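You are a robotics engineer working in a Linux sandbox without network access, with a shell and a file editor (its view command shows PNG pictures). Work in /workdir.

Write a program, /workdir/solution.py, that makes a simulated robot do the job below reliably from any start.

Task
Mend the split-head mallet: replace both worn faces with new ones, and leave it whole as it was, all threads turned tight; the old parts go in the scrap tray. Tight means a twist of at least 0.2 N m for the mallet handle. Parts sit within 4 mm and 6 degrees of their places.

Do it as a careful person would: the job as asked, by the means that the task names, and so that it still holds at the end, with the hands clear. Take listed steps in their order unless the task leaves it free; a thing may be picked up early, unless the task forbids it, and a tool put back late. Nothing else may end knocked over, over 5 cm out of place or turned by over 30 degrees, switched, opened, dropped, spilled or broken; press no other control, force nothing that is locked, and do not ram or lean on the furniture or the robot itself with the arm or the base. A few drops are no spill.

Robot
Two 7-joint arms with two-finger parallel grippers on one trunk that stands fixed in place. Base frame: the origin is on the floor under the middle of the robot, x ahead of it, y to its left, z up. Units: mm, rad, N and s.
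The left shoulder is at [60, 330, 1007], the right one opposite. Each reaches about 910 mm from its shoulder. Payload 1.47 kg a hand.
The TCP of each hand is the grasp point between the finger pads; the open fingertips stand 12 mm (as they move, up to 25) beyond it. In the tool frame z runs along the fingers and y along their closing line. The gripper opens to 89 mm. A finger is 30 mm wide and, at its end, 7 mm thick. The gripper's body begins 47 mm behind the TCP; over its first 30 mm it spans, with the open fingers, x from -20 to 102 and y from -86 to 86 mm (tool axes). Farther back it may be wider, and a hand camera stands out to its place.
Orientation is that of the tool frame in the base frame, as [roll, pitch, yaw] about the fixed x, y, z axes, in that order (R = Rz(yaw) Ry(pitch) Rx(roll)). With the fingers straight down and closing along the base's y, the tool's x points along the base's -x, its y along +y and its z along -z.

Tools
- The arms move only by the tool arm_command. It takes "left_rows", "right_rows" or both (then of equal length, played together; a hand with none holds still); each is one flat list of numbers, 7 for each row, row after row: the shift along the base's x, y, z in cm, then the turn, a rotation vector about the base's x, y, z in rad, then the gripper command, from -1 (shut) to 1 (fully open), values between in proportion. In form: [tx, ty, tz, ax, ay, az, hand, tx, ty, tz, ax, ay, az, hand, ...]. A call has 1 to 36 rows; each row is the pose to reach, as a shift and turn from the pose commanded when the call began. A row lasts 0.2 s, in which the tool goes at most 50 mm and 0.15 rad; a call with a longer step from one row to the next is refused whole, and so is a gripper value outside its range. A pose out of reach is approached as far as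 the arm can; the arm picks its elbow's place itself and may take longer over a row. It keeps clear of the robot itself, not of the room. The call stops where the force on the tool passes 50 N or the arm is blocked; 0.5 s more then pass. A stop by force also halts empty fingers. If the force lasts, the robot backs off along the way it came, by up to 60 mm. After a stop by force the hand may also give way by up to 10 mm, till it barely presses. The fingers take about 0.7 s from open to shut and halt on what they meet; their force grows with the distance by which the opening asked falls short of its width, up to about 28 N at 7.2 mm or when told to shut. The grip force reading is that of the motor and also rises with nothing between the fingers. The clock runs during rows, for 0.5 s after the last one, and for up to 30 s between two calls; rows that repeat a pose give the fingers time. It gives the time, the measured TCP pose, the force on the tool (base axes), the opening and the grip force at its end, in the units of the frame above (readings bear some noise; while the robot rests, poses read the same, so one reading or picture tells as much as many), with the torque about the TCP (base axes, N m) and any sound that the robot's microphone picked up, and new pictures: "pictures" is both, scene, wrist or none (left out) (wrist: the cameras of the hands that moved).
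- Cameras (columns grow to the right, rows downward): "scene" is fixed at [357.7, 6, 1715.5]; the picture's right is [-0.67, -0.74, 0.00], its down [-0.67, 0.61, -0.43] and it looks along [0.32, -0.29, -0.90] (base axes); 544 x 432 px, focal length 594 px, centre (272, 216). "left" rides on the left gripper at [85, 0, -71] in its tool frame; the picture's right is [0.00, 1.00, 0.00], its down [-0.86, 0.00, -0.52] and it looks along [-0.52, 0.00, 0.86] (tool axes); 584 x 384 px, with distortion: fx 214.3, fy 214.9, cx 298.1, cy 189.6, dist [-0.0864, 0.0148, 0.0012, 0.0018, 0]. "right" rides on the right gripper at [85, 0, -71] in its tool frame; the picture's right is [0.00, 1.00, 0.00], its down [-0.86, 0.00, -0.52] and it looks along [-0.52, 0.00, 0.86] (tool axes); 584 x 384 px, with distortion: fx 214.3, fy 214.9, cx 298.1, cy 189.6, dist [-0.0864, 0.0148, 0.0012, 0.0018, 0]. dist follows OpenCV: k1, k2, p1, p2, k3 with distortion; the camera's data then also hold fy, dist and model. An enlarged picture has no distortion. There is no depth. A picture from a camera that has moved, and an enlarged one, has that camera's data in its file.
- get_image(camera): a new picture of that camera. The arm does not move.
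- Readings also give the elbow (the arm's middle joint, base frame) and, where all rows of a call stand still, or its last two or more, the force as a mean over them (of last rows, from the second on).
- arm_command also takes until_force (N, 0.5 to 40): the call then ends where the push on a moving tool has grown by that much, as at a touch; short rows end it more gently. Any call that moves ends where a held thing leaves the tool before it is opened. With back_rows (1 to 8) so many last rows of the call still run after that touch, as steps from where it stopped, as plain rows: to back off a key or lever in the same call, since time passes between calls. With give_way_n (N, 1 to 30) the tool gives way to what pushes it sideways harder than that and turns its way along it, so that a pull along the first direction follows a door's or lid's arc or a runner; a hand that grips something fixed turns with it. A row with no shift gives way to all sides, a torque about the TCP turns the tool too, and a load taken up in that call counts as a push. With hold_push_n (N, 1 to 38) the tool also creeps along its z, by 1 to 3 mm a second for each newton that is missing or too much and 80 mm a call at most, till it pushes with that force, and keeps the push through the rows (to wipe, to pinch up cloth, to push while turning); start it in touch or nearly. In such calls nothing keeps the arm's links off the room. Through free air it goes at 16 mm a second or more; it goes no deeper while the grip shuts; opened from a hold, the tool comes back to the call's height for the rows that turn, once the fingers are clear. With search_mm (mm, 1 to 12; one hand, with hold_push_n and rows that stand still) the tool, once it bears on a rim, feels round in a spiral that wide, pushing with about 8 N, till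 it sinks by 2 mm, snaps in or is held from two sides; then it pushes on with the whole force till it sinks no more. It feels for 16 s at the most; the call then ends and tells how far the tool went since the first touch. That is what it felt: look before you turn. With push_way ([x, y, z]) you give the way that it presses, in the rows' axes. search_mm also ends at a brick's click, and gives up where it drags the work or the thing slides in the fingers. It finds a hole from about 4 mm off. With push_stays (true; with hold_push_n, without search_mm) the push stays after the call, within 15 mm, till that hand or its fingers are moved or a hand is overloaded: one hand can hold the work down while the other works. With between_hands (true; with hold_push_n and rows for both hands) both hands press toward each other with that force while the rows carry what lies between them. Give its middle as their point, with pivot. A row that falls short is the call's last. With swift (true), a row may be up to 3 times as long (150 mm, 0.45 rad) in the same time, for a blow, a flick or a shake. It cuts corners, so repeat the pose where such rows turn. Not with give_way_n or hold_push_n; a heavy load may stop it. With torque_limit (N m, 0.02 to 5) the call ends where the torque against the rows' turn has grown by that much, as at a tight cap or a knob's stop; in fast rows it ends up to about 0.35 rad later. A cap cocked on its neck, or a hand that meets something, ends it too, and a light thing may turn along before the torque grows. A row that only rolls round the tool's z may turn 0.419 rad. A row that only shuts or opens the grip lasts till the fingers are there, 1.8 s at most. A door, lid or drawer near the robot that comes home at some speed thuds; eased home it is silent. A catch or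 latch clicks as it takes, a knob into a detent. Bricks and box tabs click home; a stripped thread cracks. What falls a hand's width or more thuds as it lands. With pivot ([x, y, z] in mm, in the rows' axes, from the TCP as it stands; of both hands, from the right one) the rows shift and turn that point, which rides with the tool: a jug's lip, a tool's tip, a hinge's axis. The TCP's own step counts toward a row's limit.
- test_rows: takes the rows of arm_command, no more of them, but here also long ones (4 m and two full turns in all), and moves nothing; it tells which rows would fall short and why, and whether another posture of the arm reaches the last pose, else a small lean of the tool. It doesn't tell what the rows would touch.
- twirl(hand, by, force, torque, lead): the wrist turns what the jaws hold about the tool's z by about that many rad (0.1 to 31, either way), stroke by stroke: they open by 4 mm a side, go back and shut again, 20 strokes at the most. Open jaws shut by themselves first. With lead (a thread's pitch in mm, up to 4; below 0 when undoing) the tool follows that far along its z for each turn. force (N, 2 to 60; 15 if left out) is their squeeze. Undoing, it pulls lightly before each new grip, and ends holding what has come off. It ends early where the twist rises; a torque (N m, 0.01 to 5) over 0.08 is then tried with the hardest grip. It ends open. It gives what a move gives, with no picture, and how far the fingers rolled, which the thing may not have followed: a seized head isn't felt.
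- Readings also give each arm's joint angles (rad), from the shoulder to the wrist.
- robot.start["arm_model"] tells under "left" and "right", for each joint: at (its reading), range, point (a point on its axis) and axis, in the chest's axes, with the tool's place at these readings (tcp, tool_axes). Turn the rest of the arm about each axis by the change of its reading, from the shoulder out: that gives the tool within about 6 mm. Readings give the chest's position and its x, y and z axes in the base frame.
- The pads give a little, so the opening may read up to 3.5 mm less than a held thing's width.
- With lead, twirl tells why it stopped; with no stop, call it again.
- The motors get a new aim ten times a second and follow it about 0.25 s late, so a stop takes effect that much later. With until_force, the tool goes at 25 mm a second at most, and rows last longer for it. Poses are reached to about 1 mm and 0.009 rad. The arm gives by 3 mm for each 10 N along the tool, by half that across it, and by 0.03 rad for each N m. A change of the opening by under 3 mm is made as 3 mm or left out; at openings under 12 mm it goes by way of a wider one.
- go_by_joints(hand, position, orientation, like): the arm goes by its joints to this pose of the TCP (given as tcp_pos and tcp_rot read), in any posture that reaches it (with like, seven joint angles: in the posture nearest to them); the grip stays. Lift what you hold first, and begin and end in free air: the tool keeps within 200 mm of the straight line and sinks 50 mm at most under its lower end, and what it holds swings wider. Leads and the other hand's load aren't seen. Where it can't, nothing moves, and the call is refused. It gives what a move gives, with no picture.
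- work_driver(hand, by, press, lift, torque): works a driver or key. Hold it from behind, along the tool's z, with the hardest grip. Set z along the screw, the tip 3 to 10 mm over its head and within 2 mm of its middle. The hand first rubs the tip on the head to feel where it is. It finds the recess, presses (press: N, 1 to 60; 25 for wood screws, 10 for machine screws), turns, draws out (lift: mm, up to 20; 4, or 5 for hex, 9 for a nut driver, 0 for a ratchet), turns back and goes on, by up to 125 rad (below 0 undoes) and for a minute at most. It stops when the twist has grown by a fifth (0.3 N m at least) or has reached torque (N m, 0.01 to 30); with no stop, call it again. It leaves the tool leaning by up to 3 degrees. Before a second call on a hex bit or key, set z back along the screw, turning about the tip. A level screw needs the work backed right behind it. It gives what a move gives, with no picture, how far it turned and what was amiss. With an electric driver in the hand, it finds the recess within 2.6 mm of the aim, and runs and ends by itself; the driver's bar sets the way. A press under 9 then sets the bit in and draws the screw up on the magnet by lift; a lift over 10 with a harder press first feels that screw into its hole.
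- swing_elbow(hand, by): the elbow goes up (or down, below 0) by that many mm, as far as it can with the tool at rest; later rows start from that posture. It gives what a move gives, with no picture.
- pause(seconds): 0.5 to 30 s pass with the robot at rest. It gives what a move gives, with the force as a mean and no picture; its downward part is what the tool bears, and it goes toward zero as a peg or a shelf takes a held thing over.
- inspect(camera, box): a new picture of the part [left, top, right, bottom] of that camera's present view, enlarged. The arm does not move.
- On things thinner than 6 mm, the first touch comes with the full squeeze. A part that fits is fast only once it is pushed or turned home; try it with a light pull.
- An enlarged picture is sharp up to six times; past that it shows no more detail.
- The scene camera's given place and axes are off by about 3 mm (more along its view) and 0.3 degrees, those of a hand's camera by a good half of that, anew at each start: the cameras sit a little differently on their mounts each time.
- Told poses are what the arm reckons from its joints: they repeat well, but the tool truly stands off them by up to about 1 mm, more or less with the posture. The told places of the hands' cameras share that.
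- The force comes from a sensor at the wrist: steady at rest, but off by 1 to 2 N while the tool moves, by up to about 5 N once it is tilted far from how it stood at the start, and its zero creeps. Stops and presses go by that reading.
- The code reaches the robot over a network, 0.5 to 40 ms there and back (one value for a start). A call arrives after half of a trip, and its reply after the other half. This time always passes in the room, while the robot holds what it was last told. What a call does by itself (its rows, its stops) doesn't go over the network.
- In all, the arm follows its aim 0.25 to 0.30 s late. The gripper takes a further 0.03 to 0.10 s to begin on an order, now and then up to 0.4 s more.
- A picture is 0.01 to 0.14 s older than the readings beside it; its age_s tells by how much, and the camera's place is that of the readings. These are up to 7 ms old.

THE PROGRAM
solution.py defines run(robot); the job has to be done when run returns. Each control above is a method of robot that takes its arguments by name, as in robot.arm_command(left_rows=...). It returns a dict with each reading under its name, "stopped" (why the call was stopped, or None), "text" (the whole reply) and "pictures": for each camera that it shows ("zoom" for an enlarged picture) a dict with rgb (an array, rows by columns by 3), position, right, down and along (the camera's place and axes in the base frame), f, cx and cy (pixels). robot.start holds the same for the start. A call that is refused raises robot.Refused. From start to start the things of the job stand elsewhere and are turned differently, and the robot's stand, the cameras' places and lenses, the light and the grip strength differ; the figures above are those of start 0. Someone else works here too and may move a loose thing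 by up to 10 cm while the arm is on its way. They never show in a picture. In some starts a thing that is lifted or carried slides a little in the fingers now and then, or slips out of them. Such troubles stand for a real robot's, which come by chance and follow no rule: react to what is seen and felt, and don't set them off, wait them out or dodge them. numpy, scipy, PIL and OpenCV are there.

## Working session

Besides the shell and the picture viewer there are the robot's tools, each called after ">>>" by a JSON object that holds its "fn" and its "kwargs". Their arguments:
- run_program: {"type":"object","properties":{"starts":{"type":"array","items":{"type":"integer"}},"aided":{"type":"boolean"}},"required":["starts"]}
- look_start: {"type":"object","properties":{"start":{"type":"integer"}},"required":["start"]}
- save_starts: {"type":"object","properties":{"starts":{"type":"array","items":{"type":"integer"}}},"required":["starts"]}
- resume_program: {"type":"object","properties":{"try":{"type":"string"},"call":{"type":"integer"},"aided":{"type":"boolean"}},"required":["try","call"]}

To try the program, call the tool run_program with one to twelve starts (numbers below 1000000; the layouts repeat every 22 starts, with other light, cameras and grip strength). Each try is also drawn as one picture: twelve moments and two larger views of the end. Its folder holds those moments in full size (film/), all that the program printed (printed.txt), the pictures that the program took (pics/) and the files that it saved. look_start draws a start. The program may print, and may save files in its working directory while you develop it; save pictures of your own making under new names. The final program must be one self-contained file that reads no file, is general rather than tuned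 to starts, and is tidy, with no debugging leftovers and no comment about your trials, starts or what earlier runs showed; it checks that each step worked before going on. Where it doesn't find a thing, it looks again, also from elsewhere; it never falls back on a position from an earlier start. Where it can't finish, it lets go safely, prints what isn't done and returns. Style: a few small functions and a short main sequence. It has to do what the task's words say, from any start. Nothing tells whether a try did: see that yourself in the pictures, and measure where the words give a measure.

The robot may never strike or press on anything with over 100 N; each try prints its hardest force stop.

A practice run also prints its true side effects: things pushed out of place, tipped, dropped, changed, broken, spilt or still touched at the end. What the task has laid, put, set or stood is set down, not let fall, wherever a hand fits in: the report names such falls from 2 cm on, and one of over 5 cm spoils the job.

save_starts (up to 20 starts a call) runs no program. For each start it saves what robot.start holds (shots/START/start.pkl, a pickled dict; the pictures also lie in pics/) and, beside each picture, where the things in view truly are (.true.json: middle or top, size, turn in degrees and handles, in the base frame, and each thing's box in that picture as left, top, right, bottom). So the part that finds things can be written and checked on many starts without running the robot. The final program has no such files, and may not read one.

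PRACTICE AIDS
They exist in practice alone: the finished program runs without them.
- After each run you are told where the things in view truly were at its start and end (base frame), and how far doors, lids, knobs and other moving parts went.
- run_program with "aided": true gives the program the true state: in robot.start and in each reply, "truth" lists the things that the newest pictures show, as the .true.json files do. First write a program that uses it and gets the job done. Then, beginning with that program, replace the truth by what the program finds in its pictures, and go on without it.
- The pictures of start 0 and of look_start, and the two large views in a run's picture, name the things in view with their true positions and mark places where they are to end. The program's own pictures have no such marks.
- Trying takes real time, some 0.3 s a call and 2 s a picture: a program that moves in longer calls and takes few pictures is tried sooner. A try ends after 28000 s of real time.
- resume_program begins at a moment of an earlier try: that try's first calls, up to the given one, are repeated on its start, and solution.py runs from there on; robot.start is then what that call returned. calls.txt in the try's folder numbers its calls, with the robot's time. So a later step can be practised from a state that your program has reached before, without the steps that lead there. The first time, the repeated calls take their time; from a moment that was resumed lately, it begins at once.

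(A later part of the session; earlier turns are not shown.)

>>> {"fn": "run_program", "kwargs": {"starts": [22,23,24,26,29,30,32,34,36,37,38,43], "aided": true}}

```text
start 22: the program ran to its end; ended at 9 s after 5 calls; force stops 0; side effects: none; picture: runs/014_start22/film.png
truly, at the start (base frame, mm): new face middle [646.0, -349.0, 757.0], turned 94.0 degrees; new face middle [729.0, -348.0, 757.0], turned -165.0 degrees; mallet jaw middle [705.0, -230.0, 793.0], turned -90.0 degrees; mallet handle middle [705.0, -230.0, 917.0], turned -90.0 degrees; worn face middle [705.0, -195.0, 776.0], turned -177.0 degrees; worn face middle [705.0, -265.0, 776.0], turned -165.0 degrees; scrap top [671.0, -41.0, 744.0], turned -63.0 degrees
truly, at the end (base frame, mm): new face middle [646.0, -349.0, 757.0], turned 94.0 degrees; new face middle [729.0, -348.0, 757.0], turned -165.0 degrees; mallet jaw middle [705.0, -230.0, 793.0], turned -90.0 degrees; mallet handle middle [705.0, -230.0, 917.0], turned -90.0 degrees; worn face middle [705.0, -195.0, 776.0], turned -177.0 degrees; worn face middle [705.0, -265.0, 776.0], turned -165.0 degrees; scrap top [671.0, -41.0, 744.0], turned -63.0 degrees; mallet leaflet middle [839.0, -193.0, 890.0], turned -89.0 degrees; hammer peg middle [622.0, 461.0, 782.0], turned -90.0 degrees; mallet crown middle [705.0, -230.0, 787.0], turned -90.0 degrees; nail set middle [684.0, 116.0, 756.0], turned -90.0 degrees; hammer peg middle [664.0, 461.0, 782.0], turned -90.0 degrees; green curved claw hammer middle [690.0, 214.0, 751.0], turned -90.0 degrees; yellow tack hammer middle [678.0, 348.0, 748.0], turned -90.0 degrees; hammer peg middle [622.0, 509.0, 782.0], turned -90.0 degrees; hammer peg middle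 [706.0, 461.0, 782.0], turned -90.0 degrees

start 23: the program ran to its end; ended at 8 s after 5 calls; force stops 0; side effects: none; picture: runs/014_start23/film.png
truly, at the start (base frame, mm): new face middle [643.0, -323.0, 757.0], turned -84.0 degrees; new face middle [745.0, -448.0, 757.0], turned -139.0 degrees; mallet jaw middle [705.0, -180.0, 793.0], turned -90.0 degrees; mallet handle middle [705.0, -180.0, 917.0], turned -90.0 degrees; worn face middle [705.0, -145.0, 776.0], turned -177.0 degrees; worn face middle [705.0, -215.0, 776.0], turned -165.0 degrees; scrap top [657.0, 3.0, 744.0], turned -55.0 degrees; scrap tray middle [657.0, 3.0, 753.0], turned -55.0 degrees
truly, at the end (base frame, mm): new face middle [643.0, -323.0, 757.0], turned -84.0 degrees; new face middle [745.0, -448.0, 757.0], turned -139.0 degrees; mallet jaw middle [705.0, -180.0, 793.0], turned -90.0 degrees; mallet handle middle [705.0, -180.0, 917.0], turned -90.0 degrees; worn face middle [705.0, -145.0, 776.0], turned -177.0 degrees; worn face middle [705.0, -215.0, 776.0], turned -165.0 degrees; scrap top [657.0, 3.0, 744.0], turned -55.0 degrees; nail set middle [684.0, 166.0, 756.0], turned -90.0 degrees; mallet leaflet middle [846.0, -180.0, 890.0], turned -90.0 degrees; mallet crown middle [705.0, -180.0, 787.0], turned -90.0 degrees; green curved claw hammer middle [690.0, 264.0, 751.0], turned -90.0 degrees; hammer peg middle [622.0, 511.0, 782.0], turned -90.0 degrees; yellow tack hammer middle [678.0, 398.0, 748.0], turned -90.0 degrees; hammer peg middle [664.0, 511.0, 782.0], turned -90.0 degrees; scrap tray middle [657.0, 3.0, 753.0], turned -55.0 degrees; hammer peg middle [706.0, 511.0, 782.0], turned -90.0 degrees

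start 24: the program ran to its end; ended at 9 s after 5 calls; force stops 0; side effects: none; picture: runs/014_start24/film.png
truly, at the start (base frame, mm): new face middle [622.0, -335.0, 757.0], turned 52.0 degrees; new face middle [742.0, -412.0, 757.0], turned -75.0 degrees; mallet jaw middle [705.0, -230.0, 793.0], turned -90.0 degrees; mallet handle middle [705.0, -230.0, 917.0], turned -90.0 degrees; worn face middle [705.0, -195.0, 776.0], turned -177.0 degrees; worn face middle [705.0, -265.0, 776.0], turned -165.0 degrees; scrap top [678.0, -79.0, 744.0], turned -95.0 degrees
truly, at the end (base frame, mm): new face middle [622.0, -335.0, 757.0], turned 52.0 degrees; new face middle [742.0, -412.0, 757.0], turned -75.0 degrees; mallet jaw middle [705.0, -230.0, 793.0], turned -90.0 degrees; mallet handle middle [705.0, -230.0, 917.0], turned -90.0 degrees; worn face middle [705.0, -195.0, 776.0], turned -177.0 degrees; worn face middle [705.0, -265.0, 776.0], turned -165.0 degrees; scrap top [678.0, -79.0, 744.0], turned -95.0 degrees; mallet leaflet middle [831.0, -252.0, 890.0], turned -90.0 degrees; hammer peg middle [622.0, 461.0, 782.0], turned -90.0 degrees; mallet crown middle [705.0, -230.0, 787.0], turned -90.0 degrees; nail set middle [684.0, 116.0, 756.0], turned -90.0 degrees; hammer peg middle [664.0, 461.0, 782.0], turned -90.0 degrees; green curved claw hammer middle [690.0, 214.0, 751.0], turned -90.0 degrees; yellow tack hammer middle [678.0, 348.0, 748.0], turned -90.0 degrees; hammer peg middle [622.0, 509.0, 782.0], turned -90.0 degrees; hammer peg middle [706.0, 461.0, 782.0], turned -90.0 degrees

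start 26: the program ran to its end; ended at 9 s after 5 calls; force stops 0; side effects: none; picture: runs/014_start26/film.png
truly, at the start (base frame, mm): new face middle [617.0, -523.0, 757.0], turned 68.0 degrees; new face middle [734.0, -372.0, 757.0], turned -96.0 degrees; mallet jaw middle [705.0, -230.0, 793.0], turned -90.0 degrees; mallet handle middle [705.0, -230.0, 917.0], turned -90.0 degrees; worn face middle [705.0, -195.0, 776.0], turned -177.0 degrees; worn face middle [705.0, -265.0, 776.0], turned -165.0 degrees; scrap top [666.0, -30.0, 744.0], turned -65.0 degrees; scrap tray middle [666.0, -30.0, 753.0], turned -65.0 degrees; nail set middle [684.0, 116.0, 756.0], turned -90.0 degrees
truly, at the end (base frame, mm): new face middle [617.0, -523.0, 757.0], turned 68.0 degrees; new face middle [734.0, -372.0, 757.0], turned -96.0 degrees; mallet jaw middle [705.0, -230.0, 793.0], turned -90.0 degrees; mallet handle middle [705.0, -230.0, 917.0], turned -90.0 degrees; worn face middle [705.0, -195.0, 776.0], turned -177.0 degrees; worn face middle [705.0, -265.0, 776.0], turned -165.0 degrees; scrap top [666.0, -30.0, 744.0], turned -65.0 degrees; hammer peg middle [622.0, 461.0, 782.0], turned -90.0 degrees; mallet crown middle [705.0, -230.0, 787.0], turned -90.0 degrees; mallet leaflet middle [839.0, -147.0, 890.0], turned -89.0 degrees; nail set middle [684.0, 116.0, 756.0], turned -90.0 degrees; hammer peg middle [664.0, 461.0, 782.0], turned -90.0 degrees; green curved claw hammer middle [690.0, 214.0, 751.0], turned -90.0 degrees; yellow tack hammer middle [678.0, 348.0, 748.0], turned -90.0 degrees; hammer peg middle [622.0, 509.0, 782.0], turned -90.0 degrees; hammer peg middle [706.0, 461.0, 782.0], turned -90.0 degrees

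start 29: the program ran to its end; ended at 8 s after 5 calls; force stops 0; side effects: none; picture: runs/014_start29/film.png
truly, at the start (base frame, mm): new face middle [732.0, -486.0, 757.0], turned 169.0 degrees; new face middle [580.0, -334.0, 757.0], turned 67.0 degrees; mallet jaw middle [705.0, -230.0, 793.0], turned -90.0 degrees; mallet handle middle [705.0, -230.0, 917.0], turned -90.0 degrees; worn face middle [705.0, -195.0, 776.0], turned -177.0 degrees; worn face middle [705.0, -265.0, 776.0], turned -165.0 degrees; scrap top [642.0, -47.0, 744.0], turned -64.0 degrees
truly, at the end (base frame, mm): new face middle [732.0, -486.0, 757.0], turned 169.0 degrees; new face middle [580.0, -334.0, 757.0], turned 67.0 degrees; mallet jaw middle [705.0, -230.0, 793.0], turned -90.0 degrees; mallet handle middle [705.0, -230.0, 917.0], turned -90.0 degrees; worn face middle [705.0, -195.0, 776.0], turned -177.0 degrees; worn face middle [705.0, -265.0, 776.0], turned -165.0 degrees; scrap top [642.0, -47.0, 744.0], turned -64.0 degrees; mallet leaflet middle [839.0, -255.0, 890.0], turned -89.0 degrees; hammer peg middle [622.0, 461.0, 782.0], turned -90.0 degrees; mallet crown middle [705.0, -230.0, 787.0], turned -90.0 degrees; nail set middle [684.0, 116.0, 756.0], turned -90.0 degrees; hammer peg middle [664.0, 461.0, 782.0], turned -90.0 degrees; green curved claw hammer middle [690.0, 214.0, 751.0], turned -90.0 degrees; yellow tack hammer middle [678.0, 348.0, 748.0], turned -90.0 degrees; hammer peg middle [622.0, 509.0, 782.0], turned -90.0 degrees; hammer peg middle [706.0, 461.0, 782.0], turned -90.0 degrees

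start 30: the program ran to its end; ended at 8 s after 5 calls; force stops 0; side effects: none; picture: runs/014_start30/film.png
truly, at the start (base frame, mm): new face middle [819.0, -444.0, 757.0], turned 74.0 degrees; new face middle [635.0, -255.0, 757.0], turned 111.0 degrees; mallet jaw middle [705.0, -130.0, 793.0], turned -90.0 degrees; mallet handle middle [705.0, -130.0, 917.0], turned -90.0 degrees; worn face middle [705.0, -95.0, 776.0], turned -177.0 degrees; worn face middle [705.0, -165.0, 776.0], turned -165.0 degrees; scrap top [635.0, 68.0, 744.0], turned -110.0 degrees
truly, at the end (base frame, mm): new face middle [819.0, -444.0, 757.0], turned 74.0 degrees; new face middle [635.0, -255.0, 757.0], turned 111.0 degrees; mallet jaw middle [705.0, -130.0, 793.0], turned -90.0 degrees; mallet handle middle [705.0, -130.0, 917.0], turned -90.0 degrees; worn face middle [705.0, -95.0, 776.0], turned -177.0 degrees; worn face middle [705.0, -165.0, 776.0], turned -165.0 degrees; scrap top [635.0, 68.0, 744.0], turned -110.0 degrees; nail set middle [684.0, 216.0, 756.0], turned -90.0 degrees; mallet leaflet middle [845.0, -160.0, 890.0], turned -90.0 degrees; scrap tray middle [635.0, 68.0, 753.0], turned -110.0 degrees; mallet crown middle [705.0, -130.0, 787.0], turned -90.0 degrees; green curved claw hammer middle [690.0, 314.0, 751.0], turned -90.0 degrees; yellow tack hammer middle [678.0, 448.0, 748.0], turned -90.0 degrees; hammer peg middle [622.0, 561.0, 782.0], turned -90.0 degrees; hammer peg middle [664.0, 561.0, 782.0], turned -90.0 degrees; hammer peg middle [706.0, 561.0, 782.0], turned -90.0 degrees

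start 32: the program ran to its end; ended at 9 s after 5 calls; force stops 0; side effects: none; picture: runs/014_start32/film.png
truly, at the start (base frame, mm): new face middle [714.0, -282.0, 757.0], turned 149.0 degrees; new face middle [831.0, -386.0, 757.0], turned -103.0 degrees; mallet jaw middle [705.0, -130.0, 793.0], turned -90.0 degrees; mallet handle middle [705.0, -130.0, 917.0], turned -90.0 degrees; worn face middle [705.0, -95.0, 776.0], turned -177.0 degrees; worn face middle [705.0, -165.0, 776.0], turned -165.0 degrees; scrap top [670.0, 94.0, 744.0], turned -92.0 degrees
truly, at the end (base frame, mm): new face middle [714.0, -282.0, 757.0], turned 149.0 degrees; new face middle [831.0, -386.0, 757.0], turned -103.0 degrees; mallet jaw middle [705.0, -130.0, 793.0], turned -90.0 degrees; mallet handle middle [705.0, -130.0, 917.0], turned -90.0 degrees; worn face middle [705.0, -95.0, 776.0], turned -177.0 degrees; worn face middle [705.0, -165.0, 776.0], turned -165.0 degrees; scrap top [670.0, 94.0, 744.0], turned -92.0 degrees; nail set middle [684.0, 216.0, 756.0], turned -90.0 degrees; scrap tray middle [670.0, 94.0, 753.0], turned -92.0 degrees; mallet leaflet middle [840.0, -120.0, 890.0], turned -88.0 degrees; mallet crown middle [705.0, -130.0, 787.0], turned -90.0 degrees; green curved claw hammer middle [690.0, 314.0, 751.0], turned -90.0 degrees; yellow tack hammer middle [678.0, 448.0, 748.0], turned -90.0 degrees; hammer peg middle [622.0, 561.0, 782.0], turned -90.0 degrees; hammer peg middle [664.0, 561.0, 782.0], turned -90.0 degrees; hammer peg middle [706.0, 561.0, 782.0], turned -90.0 degrees

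start 34: the program ran to its end; ended at 8 s after 5 calls; force stops 0; side effects: none; picture: runs/014_start34/film.png
truly, at the start (base frame, mm): new face middle [646.0, -293.0, 757.0], turned -85.0 degrees; new face middle [588.0, -392.0, 757.0], turned -125.0 degrees; mallet jaw middle [705.0, -130.0, 793.0], turned -90.0 degrees; mallet handle middle [705.0, -130.0, 917.0], turned -90.0 degrees; worn face middle [705.0, -95.0, 776.0], turned -177.0 degrees; worn face middle [705.0, -165.0, 776.0], turned -165.0 degrees; scrap top [696.0, 58.0, 744.0], turned -125.0 degrees
truly, at the end (base frame, mm): new face middle [646.0, -293.0, 757.0], turned -85.0 degrees; new face middle [588.0, -392.0, 757.0], turned -125.0 degrees; mallet jaw middle [705.0, -130.0, 793.0], turned -90.0 degrees; mallet handle middle [705.0, -130.0, 917.0], turned -90.0 degrees; worn face middle [705.0, -95.0, 776.0], turned -177.0 degrees; worn face middle [705.0, -165.0, 776.0], turned -165.0 degrees; scrap top [696.0, 58.0, 744.0], turned -125.0 degrees; nail set middle [684.0, 216.0, 756.0], turned -90.0 degrees; mallet leaflet middle [837.0, -173.0, 890.0], turned -90.0 degrees; mallet crown middle [705.0, -130.0, 787.0], turned -90.0 degrees; green curved claw hammer middle [690.0, 314.0, 751.0], turned -90.0 degrees; scrap tray middle [696.0, 58.0, 753.0], turned -125.0 degrees; yellow tack hammer middle [678.0, 448.0, 748.0], turned -90.0 degrees; hammer peg middle [622.0, 561.0, 782.0], turned -90.0 degrees; hammer peg middle [664.0, 561.0, 782.0], turned -90.0 degrees; hammer peg middle [706.0, 561.0, 782.0], turned -90.0 degrees

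start 36: the program ran to its end; ended at 10 s after 5 calls; force stops 0; side effects: none; picture: runs/014_start36/film.png
truly, at the start (base frame, mm): new face middle [723.0, -236.0, 757.0], turned 57.0 degrees; new face middle [735.0, -407.0, 757.0], turned 164.0 degrees; mallet jaw middle [705.0, -130.0, 793.0], turned -90.0 degrees; mallet handle middle [705.0, -130.0, 917.0], turned -90.0 degrees; worn face middle [705.0, -95.0, 776.0], turned -177.0 degrees; worn face middle [705.0, -165.0, 776.0], turned -165.0 degrees; scrap top [626.0, 18.0, 744.0], turned -97.0 degrees
truly, at the end (base frame, mm): new face middle [723.0, -236.0, 757.0], turned 57.0 degrees; new face middle [735.0, -407.0, 757.0], turned 164.0 degrees; mallet jaw middle [705.0, -130.0, 793.0], turned -90.0 degrees; mallet handle middle [705.0, -130.0, 917.0], turned -90.0 degrees; worn face middle [705.0, -95.0, 776.0], turned -177.0 degrees; worn face middle [705.0, -165.0, 776.0], turned -165.0 degrees; scrap top [626.0, 18.0, 744.0], turned -97.0 degrees; nail set middle [684.0, 216.0, 756.0], turned -90.0 degrees; mallet leaflet middle [847.0, -131.0, 890.0], turned -90.0 degrees; mallet crown middle [705.0, -130.0, 787.0], turned -90.0 degrees; green curved claw hammer middle [690.0, 314.0, 751.0], turned -90.0 degrees; scrap tray middle [626.0, 18.0, 753.0], turned -97.0 degrees; yellow tack hammer middle [678.0, 448.0, 748.0], turned -90.0 degrees; hammer peg middle [622.0, 561.0, 782.0], turned -90.0 degrees; hammer peg middle [664.0, 561.0, 782.0], turned -90.0 degrees; hammer peg middle [706.0, 561.0, 782.0], turned -90.0 degrees

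start 37: the program ran to its end; ended at 8 s after 5 calls; force stops 0; side effects: none; picture: runs/014_start37/film.png
truly, at the start (base frame, mm): new face middle [803.0, -429.0, 757.0], turned 45.0 degrees; new face middle [663.0, -405.0, 757.0], turned -19.0 degrees; mallet jaw middle [705.0, -130.0, 793.0], turned -90.0 degrees; mallet handle middle [705.0, -130.0, 917.0], turned -90.0 degrees; worn face middle [705.0, -95.0, 776.0], turned -177.0 degrees; worn face middle [705.0, -165.0, 776.0], turned -165.0 degrees; scrap top [608.0, 60.0, 744.0], turned -90.0 degrees
truly, at the end (base frame, mm): new face middle [803.0, -429.0, 757.0], turned 45.0 degrees; new face middle [663.0, -405.0, 757.0], turned -19.0 degrees; mallet jaw middle [705.0, -130.0, 793.0], turned -90.0 degrees; mallet handle middle [705.0, -130.0, 917.0], turned -90.0 degrees; worn face middle [705.0, -95.0, 776.0], turned -177.0 degrees; worn face middle [705.0, -165.0, 776.0], turned -165.0 degrees; scrap top [608.0, 60.0, 744.0], turned -90.0 degrees; nail set middle [684.0, 216.0, 756.0], turned -90.0 degrees; mallet leaflet middle [843.0, -173.0, 890.0], turned -90.0 degrees; scrap tray middle [608.0, 60.0, 753.0], turned -90.0 degrees; mallet crown middle [705.0, -130.0, 787.0], turned -90.0 degrees; green curved claw hammer middle [690.0, 314.0, 751.0], turned -90.0 degrees; yellow tack hammer middle [678.0, 448.0, 748.0], turned -90.0 degrees; hammer peg middle [622.0, 561.0, 782.0], turned -90.0 degrees; hammer peg middle [664.0, 561.0, 782.0], turned -90.0 degrees; hammer peg middle [706.0, 561.0, 782.0], turned -90.0 degrees

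start 38: the program ran to its end; ended at 8 s after 5 calls; force stops 0; side effects: none; picture: runs/014_start38/film.png
truly, at the start (base frame, mm): new face middle [835.0, -383.0, 757.0], turned 126.0 degrees; new face middle [759.0, -368.0, 757.0], turned -4.0 degrees; mallet jaw middle [705.0, -130.0, 793.0], turned -90.0 degrees; mallet handle middle [705.0, -130.0, 917.0], turned -90.0 degrees; worn face middle [705.0, -95.0, 776.0], turned -177.0 degrees; worn face middle [705.0, -165.0, 776.0], turned -165.0 degrees; scrap top [660.0, 47.0, 744.0], turned -11.0 degrees; scrap tray middle [660.0, 47.0, 753.0], turned -11.0 degrees
truly, at the end (base frame, mm): new face middle [835.0, -383.0, 757.0], turned 126.0 degrees; new face middle [759.0, -368.0, 757.0], turned -4.0 degrees; mallet jaw middle [705.0, -130.0, 793.0], turned -90.0 degrees; mallet handle middle [705.0, -130.0, 917.0], turned -90.0 degrees; worn face middle [705.0, -95.0, 776.0], turned -177.0 degrees; worn face middle [705.0, -165.0, 776.0], turned -165.0 degrees; scrap top [660.0, 47.0, 744.0], turned -11.0 degrees; nail set middle [684.0, 216.0, 756.0], turned -90.0 degrees; mallet leaflet middle [848.0, -122.0, 890.0], turned -90.0 degrees; mallet crown middle [705.0, -130.0, 787.0], turned -90.0 degrees; green curved claw hammer middle [690.0, 314.0, 751.0], turned -90.0 degrees; scrap tray middle [660.0, 47.0, 753.0], turned -11.0 degrees; yellow tack hammer middle [678.0, 448.0, 748.0], turned -90.0 degrees; hammer peg middle [622.0, 561.0, 782.0], turned -90.0 degrees; hammer peg middle [664.0, 561.0, 782.0], turned -90.0 degrees; hammer peg middle [706.0, 561.0, 782.0], turned -90.0 degrees

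start 43: the program ran to its end; ended at 9 s after 5 calls; force stops 0; side effects: none; picture: runs/014_start43/film.png
truly, at the start (base frame, mm): new face middle [751.0, -499.0, 757.0], turned -128.0 degrees; new face middle [683.0, -466.0, 757.0], turned -165.0 degrees; mallet jaw middle [705.0, -230.0, 793.0], turned -90.0 degrees; mallet handle middle [705.0, -230.0, 917.0], turned -90.0 degrees; worn face middle [705.0, -195.0, 776.0], turned -177.0 degrees; worn face middle [705.0, -265.0, 776.0], turned -165.0 degrees; scrap top [674.0, -22.0, 744.0], turned -98.0 degrees
truly, at the end (base frame, mm): new face middle [751.0, -499.0, 757.0], turned -128.0 degrees; new face middle [683.0, -466.0, 757.0], turned -165.0 degrees; mallet jaw middle [705.0, -230.0, 793.0], turned -90.0 degrees; mallet handle middle [705.0, -230.0, 917.0], turned -90.0 degrees; worn face middle [705.0, -195.0, 776.0], turned -177.0 degrees; worn face middle [705.0, -265.0, 776.0], turned -165.0 degrees; scrap top [674.0, -22.0, 744.0], turned -98.0 degrees; mallet leaflet middle [837.0, -235.0, 890.0], turned -88.0 degrees; hammer peg middle [622.0, 461.0, 782.0], turned -90.0 degrees; mallet crown middle [705.0, -230.0, 787.0], turned -90.0 degrees; nail set middle [684.0, 116.0, 756.0], turned -90.0 degrees; hammer peg middle [664.0, 461.0, 782.0], turned -90.0 degrees; green curved claw hammer middle [690.0, 214.0, 751.0], turned -90.0 degrees; yellow tack hammer middle [678.0, 348.0, 748.0], turned -90.0 degrees; hammer peg middle [622.0, 509.0, 782.0], turned -90.0 degrees; hammer peg middle [706.0, 461.0, 782.0], turned -90.0 degrees
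```

```bash
cd /workdir && ls && cat src/core.py
```

```text
aided.py
crop.py
ds.py
exp.py
k2.py
k3.py
k4.py
kin.py
lib.py
meas.py
p.sh
pics
runs
shots
slips.py
solution.py
src
start0
tile.py
v1.py
v2.py
v3.py
import cv2
import numpy as np
from scipy.optimize import least_squares, minimize
from scipy.spatial.transform import Rotation

# Heights above the bench and sizes of the parts, in mm.
BENCH = 740.0
AXIS, BOSS_TOP, STUD_TOP = 36.0, 69.0, 82.0
FACE_R, FACE_LEN, FACE_END = 19.0, 34.0, 52.0
SHOULDER = np.array([60.0, -330.0, 1007.0])
UP = np.array([0.0, 0.0, 1.0])


class Failed(Exception):
    """A step did not work."""


def vec(*values):
    return np.array(values, float)


def turn(axis, degrees):
    return Rotation.from_rotvec(np.radians(degrees) * np.asarray(axis, float)).as_matrix()


def heading(azimuth):
    return turn(UP, azimuth)[:, 0]


def azimuth_of(v):
    return np.degrees(np.arctan2(v[1], v[0]))


def aim(azimuth, tilt=0.0):
    """Fingers down with the camera towards azimuth, then tilted up that way."""
    return turn(UP, azimuth) @ turn((0, 1, 0), -tilt) @ np.diag([1.0, -1.0, -1.0])


def reach(opening):
    """How far the fingertips stand beyond the TCP at this opening."""
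    return np.sqrt(55.0 ** 2 - (opening / 2 - 9.0) ** 2) - 30.0


class Arm:
    """One arm, moved to absolute poses."""

    def __init__(self, robot, hand):
        self.robot, self.hand, self.grip = robot, hand, 1.0
        self.read(robot.start)

    def read(self, reply, goal=None):
        self.stopped = reply["stopped"]
        self.pos = vec(*reply[self.hand + "_tcp_pos"])
        self.rot = Rotation.from_euler("xyz", reply[self.hand + "_tcp_rot"]).as_matrix()
        self.opening = reply[self.hand + "_opening"]
        self.force = vec(*reply[self.hand + "_wrist_force"])
        self.roll = reply[self.hand + "_joint angles"][6]
        self.goal, self.goal_rot = goal if goal and not self.stopped else (self.pos, self.rot)

    def glide(self, shift, spin=(0, 0, 0), step=35.0, **options):
        """Shift (mm) and spin (rotation vector) the tool in even rows."""
        shift, spin = vec(*shift), vec(*spin)
        count = int(min(36, 1 + max(np.linalg.norm(shift) / step, np.linalg.norm(spin) / 0.13)))
        rows = [float(v) for k in np.arange(1, count + 1) / count
                for v in (*(k * shift / 10), *(k * spin), self.grip)]
        reply = self.robot.arm_command(**{self.hand + "_rows": rows}, **options)
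        self.read(reply, (self.goal + shift, Rotation.from_rotvec(spin).as_matrix() @ self.goal_rot))

    def move(self, pos=None, rot=None, step=35.0):
        pos = self.goal if pos is None else pos
        rot = self.goal_rot if rot is None else rot
        self.glide(pos - self.goal, Rotation.from_matrix(rot @ self.goal_rot.T).as_rotvec(), step)
        self.check_arrival(pos, rot)

    def check_arrival(self, pos, rot):
        if np.linalg.norm(self.pos - pos) > 5 or Rotation.from_matrix(self.rot @ rot.T).magnitude() > 0.05:
            raise Failed(f"the {self.hand} arm did not get to {pos.round()} ({self.stopped})")

    def touch(self, shift, force, step):
        """Creep along shift; tell whether something stopped the tool."""
        self.glide(shift, step=step, until_force=force)
        return bool(self.stopped)

    def swing(self, azimuth):
        """Turn the upright hand about its axis, the way round that the wrist allows."""
        angle = np.radians((azimuth - azimuth_of(self.goal_rot[:, 0]) + 180) % 360 - 180)
        angle = min(angle + vec(-2, 0, 2) * np.pi, key=lambda a: abs(self.roll - a))
        parts = 1 + int(abs(angle) / 4.5)
        for _ in range(parts):
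            self.glide((0, 0, 0), UP * angle / parts)

    def jaws(self, opening):
        self.grip = float(np.clip(opening / 44.5 - 1, -1, 1))
        self.glide((0, 0, 0))

    def by_joints(self, pos, rot, like):
        angles = Rotation.from_matrix(rot).as_euler("xyz")
        self.read(self.robot.go_by_joints(hand=self.hand, position=pos.tolist(),
                                          orientation=angles.tolist(), like=like))
        self.check_arrival(pos, rot)

    def twirl(self, **options):
        """Twirl until it ends by itself, and tell why it did."""
        for _ in range(4):
            self.read(self.robot.twirl(hand=self.hand, force=30, **options))
            self.grip = -1.0 if "held" in (self.stopped or "") else self.opening / 44.5 - 1
            if self.stopped:
                break
        return self.stopped or ""

    def holds(self, width):
        return abs(self.opening - width) < 3.5
```

```bash
cd /workdir && cat src/data.py src/dev.py
```

```text
def project(cam, p):
    d = np.asarray(p, float) - cam['position']
    x = d @ np.asarray(cam['right']) / (d @ np.asarray(cam['along'])); y = d @ np.asarray(cam['down']) / (d @ np.asarray(cam['along']))
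    if 'dist' in cam:
        k1, k2, p1, p2, k3 = cam['dist']; r2 = x * x + y * y
        g = 1 + k1 * r2 + k2 * r2 ** 2 + k3 * r2 ** 3
        x, y = x * g + 2 * p1 * x * y + p2 * (r2 + 2 * x * x), y * g + p1 * (r2 + 2 * y * y) + 2 * p2 * x * y
    return np.stack([cam['f'] * x + cam['cx'], cam.get('fy', cam['f']) * y + cam['cy']], -1)
def zoom(a, p, r):
    s = a.robot.start; c = dict(s['pictures'][a.hand]); R0 = Rotation.from_euler('xyz', s[a.hand + '_tcp_rot']).as_matrix(); T = a.rot @ R0.T
    c['position'] = a.pos + T @ (vec(*c['position']) - s[a.hand + '_tcp_pos'])
    for k in ('right', 'down', 'along'): c[k] = T @ vec(*c[k])
    uv = project(c, p + r * np.vstack([np.eye(3)[:2], -np.eye(3)[:2]])); m = project(c, p)
    hv = float(np.clip(np.abs(uv - m).max(), 32, 190)); hu = hv * 584 / 384
    u, v = np.clip(m[0], hu, 584 - hu), np.clip(m[1], hv, 384 - hv)
    a.robot.inspect(camera=a.hand, box=[int(u - hu), int(v - hv), int(u + hu), int(v + hv)])
def pic(a): a.robot.get_image(camera=a.hand)
def true(name): return [t for t in SPY.truth if t['name'] == name]
def centre(t): return vec(*t.get('centre', t.get('top')))
def need(a, w, what):
    if not a.holds(w): raise Failed(f'lost {what} {a.opening}')
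def end_grip(end, out, n, slant, depth=12.0, past=4.0):
    s, c = np.sin(np.radians(slant)), np.cos(np.radians(slant))
    z, x = -c * out - s * n, s * out - c * n
    return end - depth * out - past * n - reach(38) * z + 15 * x, np.column_stack([x, np.cross(z, x), z])
def survey(a):
    a.by_joints(vec(580, -250, 1060), aim(0, 45), [0.1, 0, 0, 2, 0, 0.3, 0]); pic(a)

def remove_handle(a, b, M):
    a.move(M + [-90, -90, 300], aim(-90))
    a.move(M + [0, -70, 245])
    a.move(M + [0, 0, 245], step=15); zoom(a, M + [0, 0, 9], 70)
    a.swing(0); zoom(a, M + [0, 0, 9], 70)
    a.swing(90); zoom(a, M + [0, 0, 9], 70)
    a.move(M + [0, 0, 245], aim(90)); a.jaws(40)
    if 'held' not in a.twirl(by=-31, lead=-1.75): raise Failed('unscrew')
    a.move(M + [0, 0, 263], step=5); zoom(a, M + [0, 0, 90], 30)
    H = M + [-100, 20, 263]
    a.move(H, step=15); need(a, 27, 'handle')
    a.swing(50); a.move(H, aim(50)); need(a, 27, 'handle'); pic(a)
    R = aim(-40, 85); b.jaws(60)
    b.move(H - [0, 0, 120] - 90 * R[:, 2], R); pic(b)
    b.move(H - [0, 0, 120], R, step=15); b.jaws(0); need(b, 24, 'handle'); a.jaws(40)
    a.move(H + [0, 0, 75]); pic(b)
    b.move(M + [-125, 440, 143], aim(-15, 75)); need(b, 24, 'handle'); pic(b)
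    return H

def see_crown(a, M):
    a.move(M + [0, 0, 140]); a.swing(-90); a.move(rot=aim(-90)); a.jaws(70); zoom(a, M + [0, 0, 25], 65)

def remove_jaw(a, M, P):
    see_crown(a, M); a.jaws(45)
    a.move(M + [0, 0, 58 + reach(30)], step=12); a.jaws(0)
    a.move(a.goal + [0, 0, 55], step=8); need(a, 28, 'jaw'); pic(a)
    a.move(P + [0, 0, 138]); need(a, 28, 'jaw'); pic(a)
    a.move(P + [0, 0, 58 + reach(30) - 22], step=15)
    a.touch([0, 0, -16], 3, 1.5); a.jaws(45)
    a.move(P + [0, 0, 140]); zoom(a, P + [0, 0, 20], 55)

def scrap(a, M, side):
    out = vec(0, side, 0)
    p, R = end_grip(M + [0, 0, AXIS] + 52 * out, out, UP, 90, 12, 7)
    a.move(p + [0, 0, 90]); a.swing(90 * side); a.move(rot=R); a.jaws(50); zoom(a, M + [0, 0, 25], 65)
    a.move(p, R, step=15); a.jaws(0)
    a.move(p + 2 * out + [0, 0, 80], step=12); need(a, 37, 'worn'); pic(a)
    W = M + [-70, 110, 140]
    a.move(W); a.swing(50); need(a, 37, 'worn'); a.move(rot=aim(50, 20)); pic(a)
    t = true('scrap')[0]; T = centre(t); az = (t['yaw'] + 30) % 180 - 30
    c = T + heading(az) * (-34 if side > 0 else 14)
    p, R = end_grip(17 * heading(az), heading(az), UP, 90, 12, 7); L = turn(np.cross(heading(azimuth_of(T - SHOULDER)), UP), 15)
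    p, R = c + 19 * UP + L @ p, L @ R
    a.move(p + [0, 0, 60], R); pic(a); need(a, 37, 'worn')
    a.move(p + [0, 0, 12], step=15)
    a.touch([0, 0, -18], 2.5, 1.5); a.jaws(45)
    a.move(a.goal + [0, 0, 80]); pic(a)
    a.move(W, aim(50))

def new_face(a, M, side):
    survey(a)
    F = min([centre(t) for t in true('new face') if centre(t)[2] < 770], key=lambda f: f[0])
    az = azimuth_of(F - SHOULDER); gap = F[1] - (M[1] - 366)
    while gap - 60 * np.sin(np.radians(az)) - 66 * np.cos(np.radians(az)) < 18: az -= 1
    p, R = end_grip(F + 17 * UP, UP, -heading(az), 65)
    a.jaws(54)
    a.by_joints(p + [0, 0, 140] - 10 * heading(az), R, [np.radians(az), 0.5, 0, 2.2, 0, -0.8, 0]); pic(a)
    for h in (45, 0):
        F = min([centre(t) for t in true('new face')], key=lambda f: np.linalg.norm(f - F))
        p, R = end_grip(F + 17 * UP, UP, -heading(az), 65)
        a.move(p + [0, 0, h], R, step=20 if h else 10); zoom(a, F, 40)
    a.jaws(0); need(a, 37, 'new'); zoom(a, F, 35)
    a.move(p + [0, 0, 100], step=15); need(a, 37, 'new'); pic(a)
    hub = M + [-95, -130, 200]
    a.move(hub, aim(0, 65)); need(a, 37, 'new'); pic(a)
    a.by_joints(hub, aim(0, 10), [0, 0.2, 0, 2.0, 0, 0.85, 0]); need(a, 37, 'new'); pic(a)
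    out = vec(0, side, 0); n = turn((0, 1, 0), -12) @ UP
    p, R = end_grip(M + [0, 0, AXIS] + 52 * out, out, n, 65)
    a.move(p + [0, 0, 90] + 7 * out, R); need(a, 37, 'new'); zoom(a, M + [0, 0, 25], 70)
    a.move(p + [0, 0, 10] + 7 * out, R, step=20); pic(a)
    a.touch(-13 * out, 1.0, 0.5); pic(a)
    y = a.pos.copy()
    a.move(a.pos + 0.8 * out)
    a.touch([0, 0, -16], 2, 1); pic(a)
    a.jaws(48)
    a.move(a.goal + [0, 0, 90] + 10 * out, step=15); zoom(a, M + [0, 0, 25], 70)
    a.move(M + [-40, 0, 160], aim(90 * side))
    see_crown(a, M)
    a.move(M + [-60, 0, 200]); a.swing(0)

def fit_jaw(a, M, P):
    a.move(P + [0, 0, 140]); a.swing(-90); a.move(rot=aim(-90)); a.jaws(45); pic(a); zoom(a, P + [0, 0, 20], 55)
    t = true('mallet jaw')[0]; J = centre(t); J[2] -= 16.5
    az = (t['yaw'] + 180) % 180 - 180
    a.move(J + [0, 0, 22 + reach(30)], aim(az), step=15); a.jaws(0)
    a.move(a.goal + [0, 0, 90], step=15); need(a, 28, 'jaw'); pic(a)
    a.move(M + [0, 0, 140], aim(-90)); need(a, 28, 'jaw'); pic(a)
    a.touch([0, 0, 58 + reach(30) - 144], 4, 3); pic(a); a.jaws(45)
    see_crown(a, M)

def fit_handle(a, b, M, H):
    a.move(H + [0, 0, 75]); a.swing(50); a.move(rot=aim(50)); a.jaws(50)
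    b.move(H - [0, 0, 120], aim(-40, 85)); need(b, 24, 'handle'); pic(b); pic(a)
    a.move(H, step=15); a.jaws(0); need(a, 27, 'handle'); b.jaws(60)
    b.move(b.goal - 100 * b.goal_rot[:, 2]); pic(b); b.move(vec(520, 250, 1000), aim(-30, 75))
    a.swing(150); a.move(M + [-72, 0, 195], aim(150)); zoom(a, a.pos - [0, 0, 170], 30)
    a.touch([0, 0, -30], 3, 2)
    length = a.pos[2] - M[2]; SPY.note('length', length)
    a.move(M + [-72, 0, 88 + length]); zoom(a, a.pos - [0, 0, 170], 30)
    a.move(M + [0, 0, 88 + length], step=15); need(a, 27, 'handle'); zoom(a, M + [0, 0, 90], 30)
    a.touch([0, 0, -18], 3, 1.5); zoom(a, M + [0, 0, 90], 30); SPY.note('nut at', a.pos[2] - M[2] - length)
    a.glide([0, 0, -1.3], [0, 0, -4.5]); zoom(a, M + [0, 0, 90], 30)
    z = a.pos[2]; ok = a.touch([0, 0, 4], 4, 0.5); SPY.note('pull', ok, a.pos[2] - z)
    if not ok: raise Failed('not engaged')
    a.twirl(by=31, lead=1.75, torque=0.4); pic(a)
    a.jaws(89)
    a.move(M + [0, 0, 245], aim(azimuth_of(a.goal_rot[:, 0]))); a.swing(0)
    a.move(M + [-120, 0, 250], step=20); pic(a)

def run(robot):
    a = Arm(robot, 'right'); b = Arm(robot, 'left')
    b.by_joints(vec(520, 250, 1000), aim(-30, 75), [0.3, 0.4, 0, 1.9, 0, -0.5, 0])
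    survey(a)
    M = centre(true('mallet jaw')[0]); M[2] = 740; zoom(a, M + [0, 0, 9], 75)
    P = M + [-123, 0, 0]
    try:
        H = remove_handle(a, b, M)
        remove_jaw(a, M, P)
        scrap(a, M, 1); scrap(a, M, -1)
        see_crown(a, M); a.move(M + [-60, 0, 200]); a.swing(0)
        new_face(a, M, 1); new_face(a, M, -1)
        fit_jaw(a, M, P)
        fit_handle(a, b, M, H)
    except Failed as e:
        print('FAILED', e); SPY.note('FAILED', e); pic(a); pic(b); robot.get_image(camera='scene')


import json as _json, traceback as _tb
class Spy:
    def __init__(s, robot):
        s.r, s.start, s.Refused, s.n = robot, robot.start, robot.Refused, 0
        s.f = open('log.txt', 'w'); s.j = open('calls.jsonl', 'w'); s.seen = {}; s.truth = robot.start.get('truth', [])
    def note(s, *a): print('#', *a, file=s.f, flush=True)
    def __getattr__(s, name):
        def call(**kw):
            r = getattr(s.r, name)(**kw); s.n += 1
            st = [f for f in _tb.extract_stack()[:-1] if f.name not in ('<module>',)][-6:]
            names = [f.name for f in st]
            if 'run' in names: names = names[names.index('run') + 1:]
            h = kw.get('hand') or kw.get('camera') or ('left' if 'left_rows' in kw else 'right')
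            if h == 'scene': h = 'right'
            rec = {k: v for k, v in r.items() if k not in ('pictures', 'text')}; rec.update(n=s.n, call=name, by=names, hand=h)
            s.j.write(_json.dumps(rec, default=lambda o: np.asarray(o).tolist()) + '\n'); s.j.flush()
            if name in ('get_image', 'inspect'):
                s.truth = r.get('truth', [])
                T = [f"{t['name'].replace('mallet ', '')}{[round(v) for v in t.get('centre', t.get('top'))]}/{t['yaw']:.0f}/{t.get('tilt')}" for t in s.truth
                     if t['name'] not in ('scrap tray',) and s.seen.get((t['name'], str(t.get('centre', t.get('top'))), t.get('tilt'))) is None]
                for t in s.truth: s.seen[(t['name'], str(t.get('centre', t.get('top'))), t.get('tilt'))] = 1
                print(s.n, name, h[0], '>'.join(names[-3:]), *T, file=s.f, flush=True)
            else:
                R = Rotation.from_euler('xyz', r[h + '_tcp_rot']).as_matrix()
                print(s.n, f"{r['time_s']:.0f}s", h[0], '>'.join(n for n in names if n != 'glide'), r[h + '_tcp_pos'], f"az{azimuth_of(R[:, 0]):.0f}", 'F', r[h + '_wrist_force'], 'o', r[h + '_opening'],
                      'q', np.round(r[h + '_joint angles'], 1).tolist(), (r['stopped'] or '')[-60:], file=s.f, flush=True)
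            return r
        return call
_run = run
def run(robot):
    global SPY
    SPY = Spy(robot)
    try: _run(SPY)
    except Exception:
        SPY.note(_tb.format_exc()); print(_tb.format_exc()[-400:])
```

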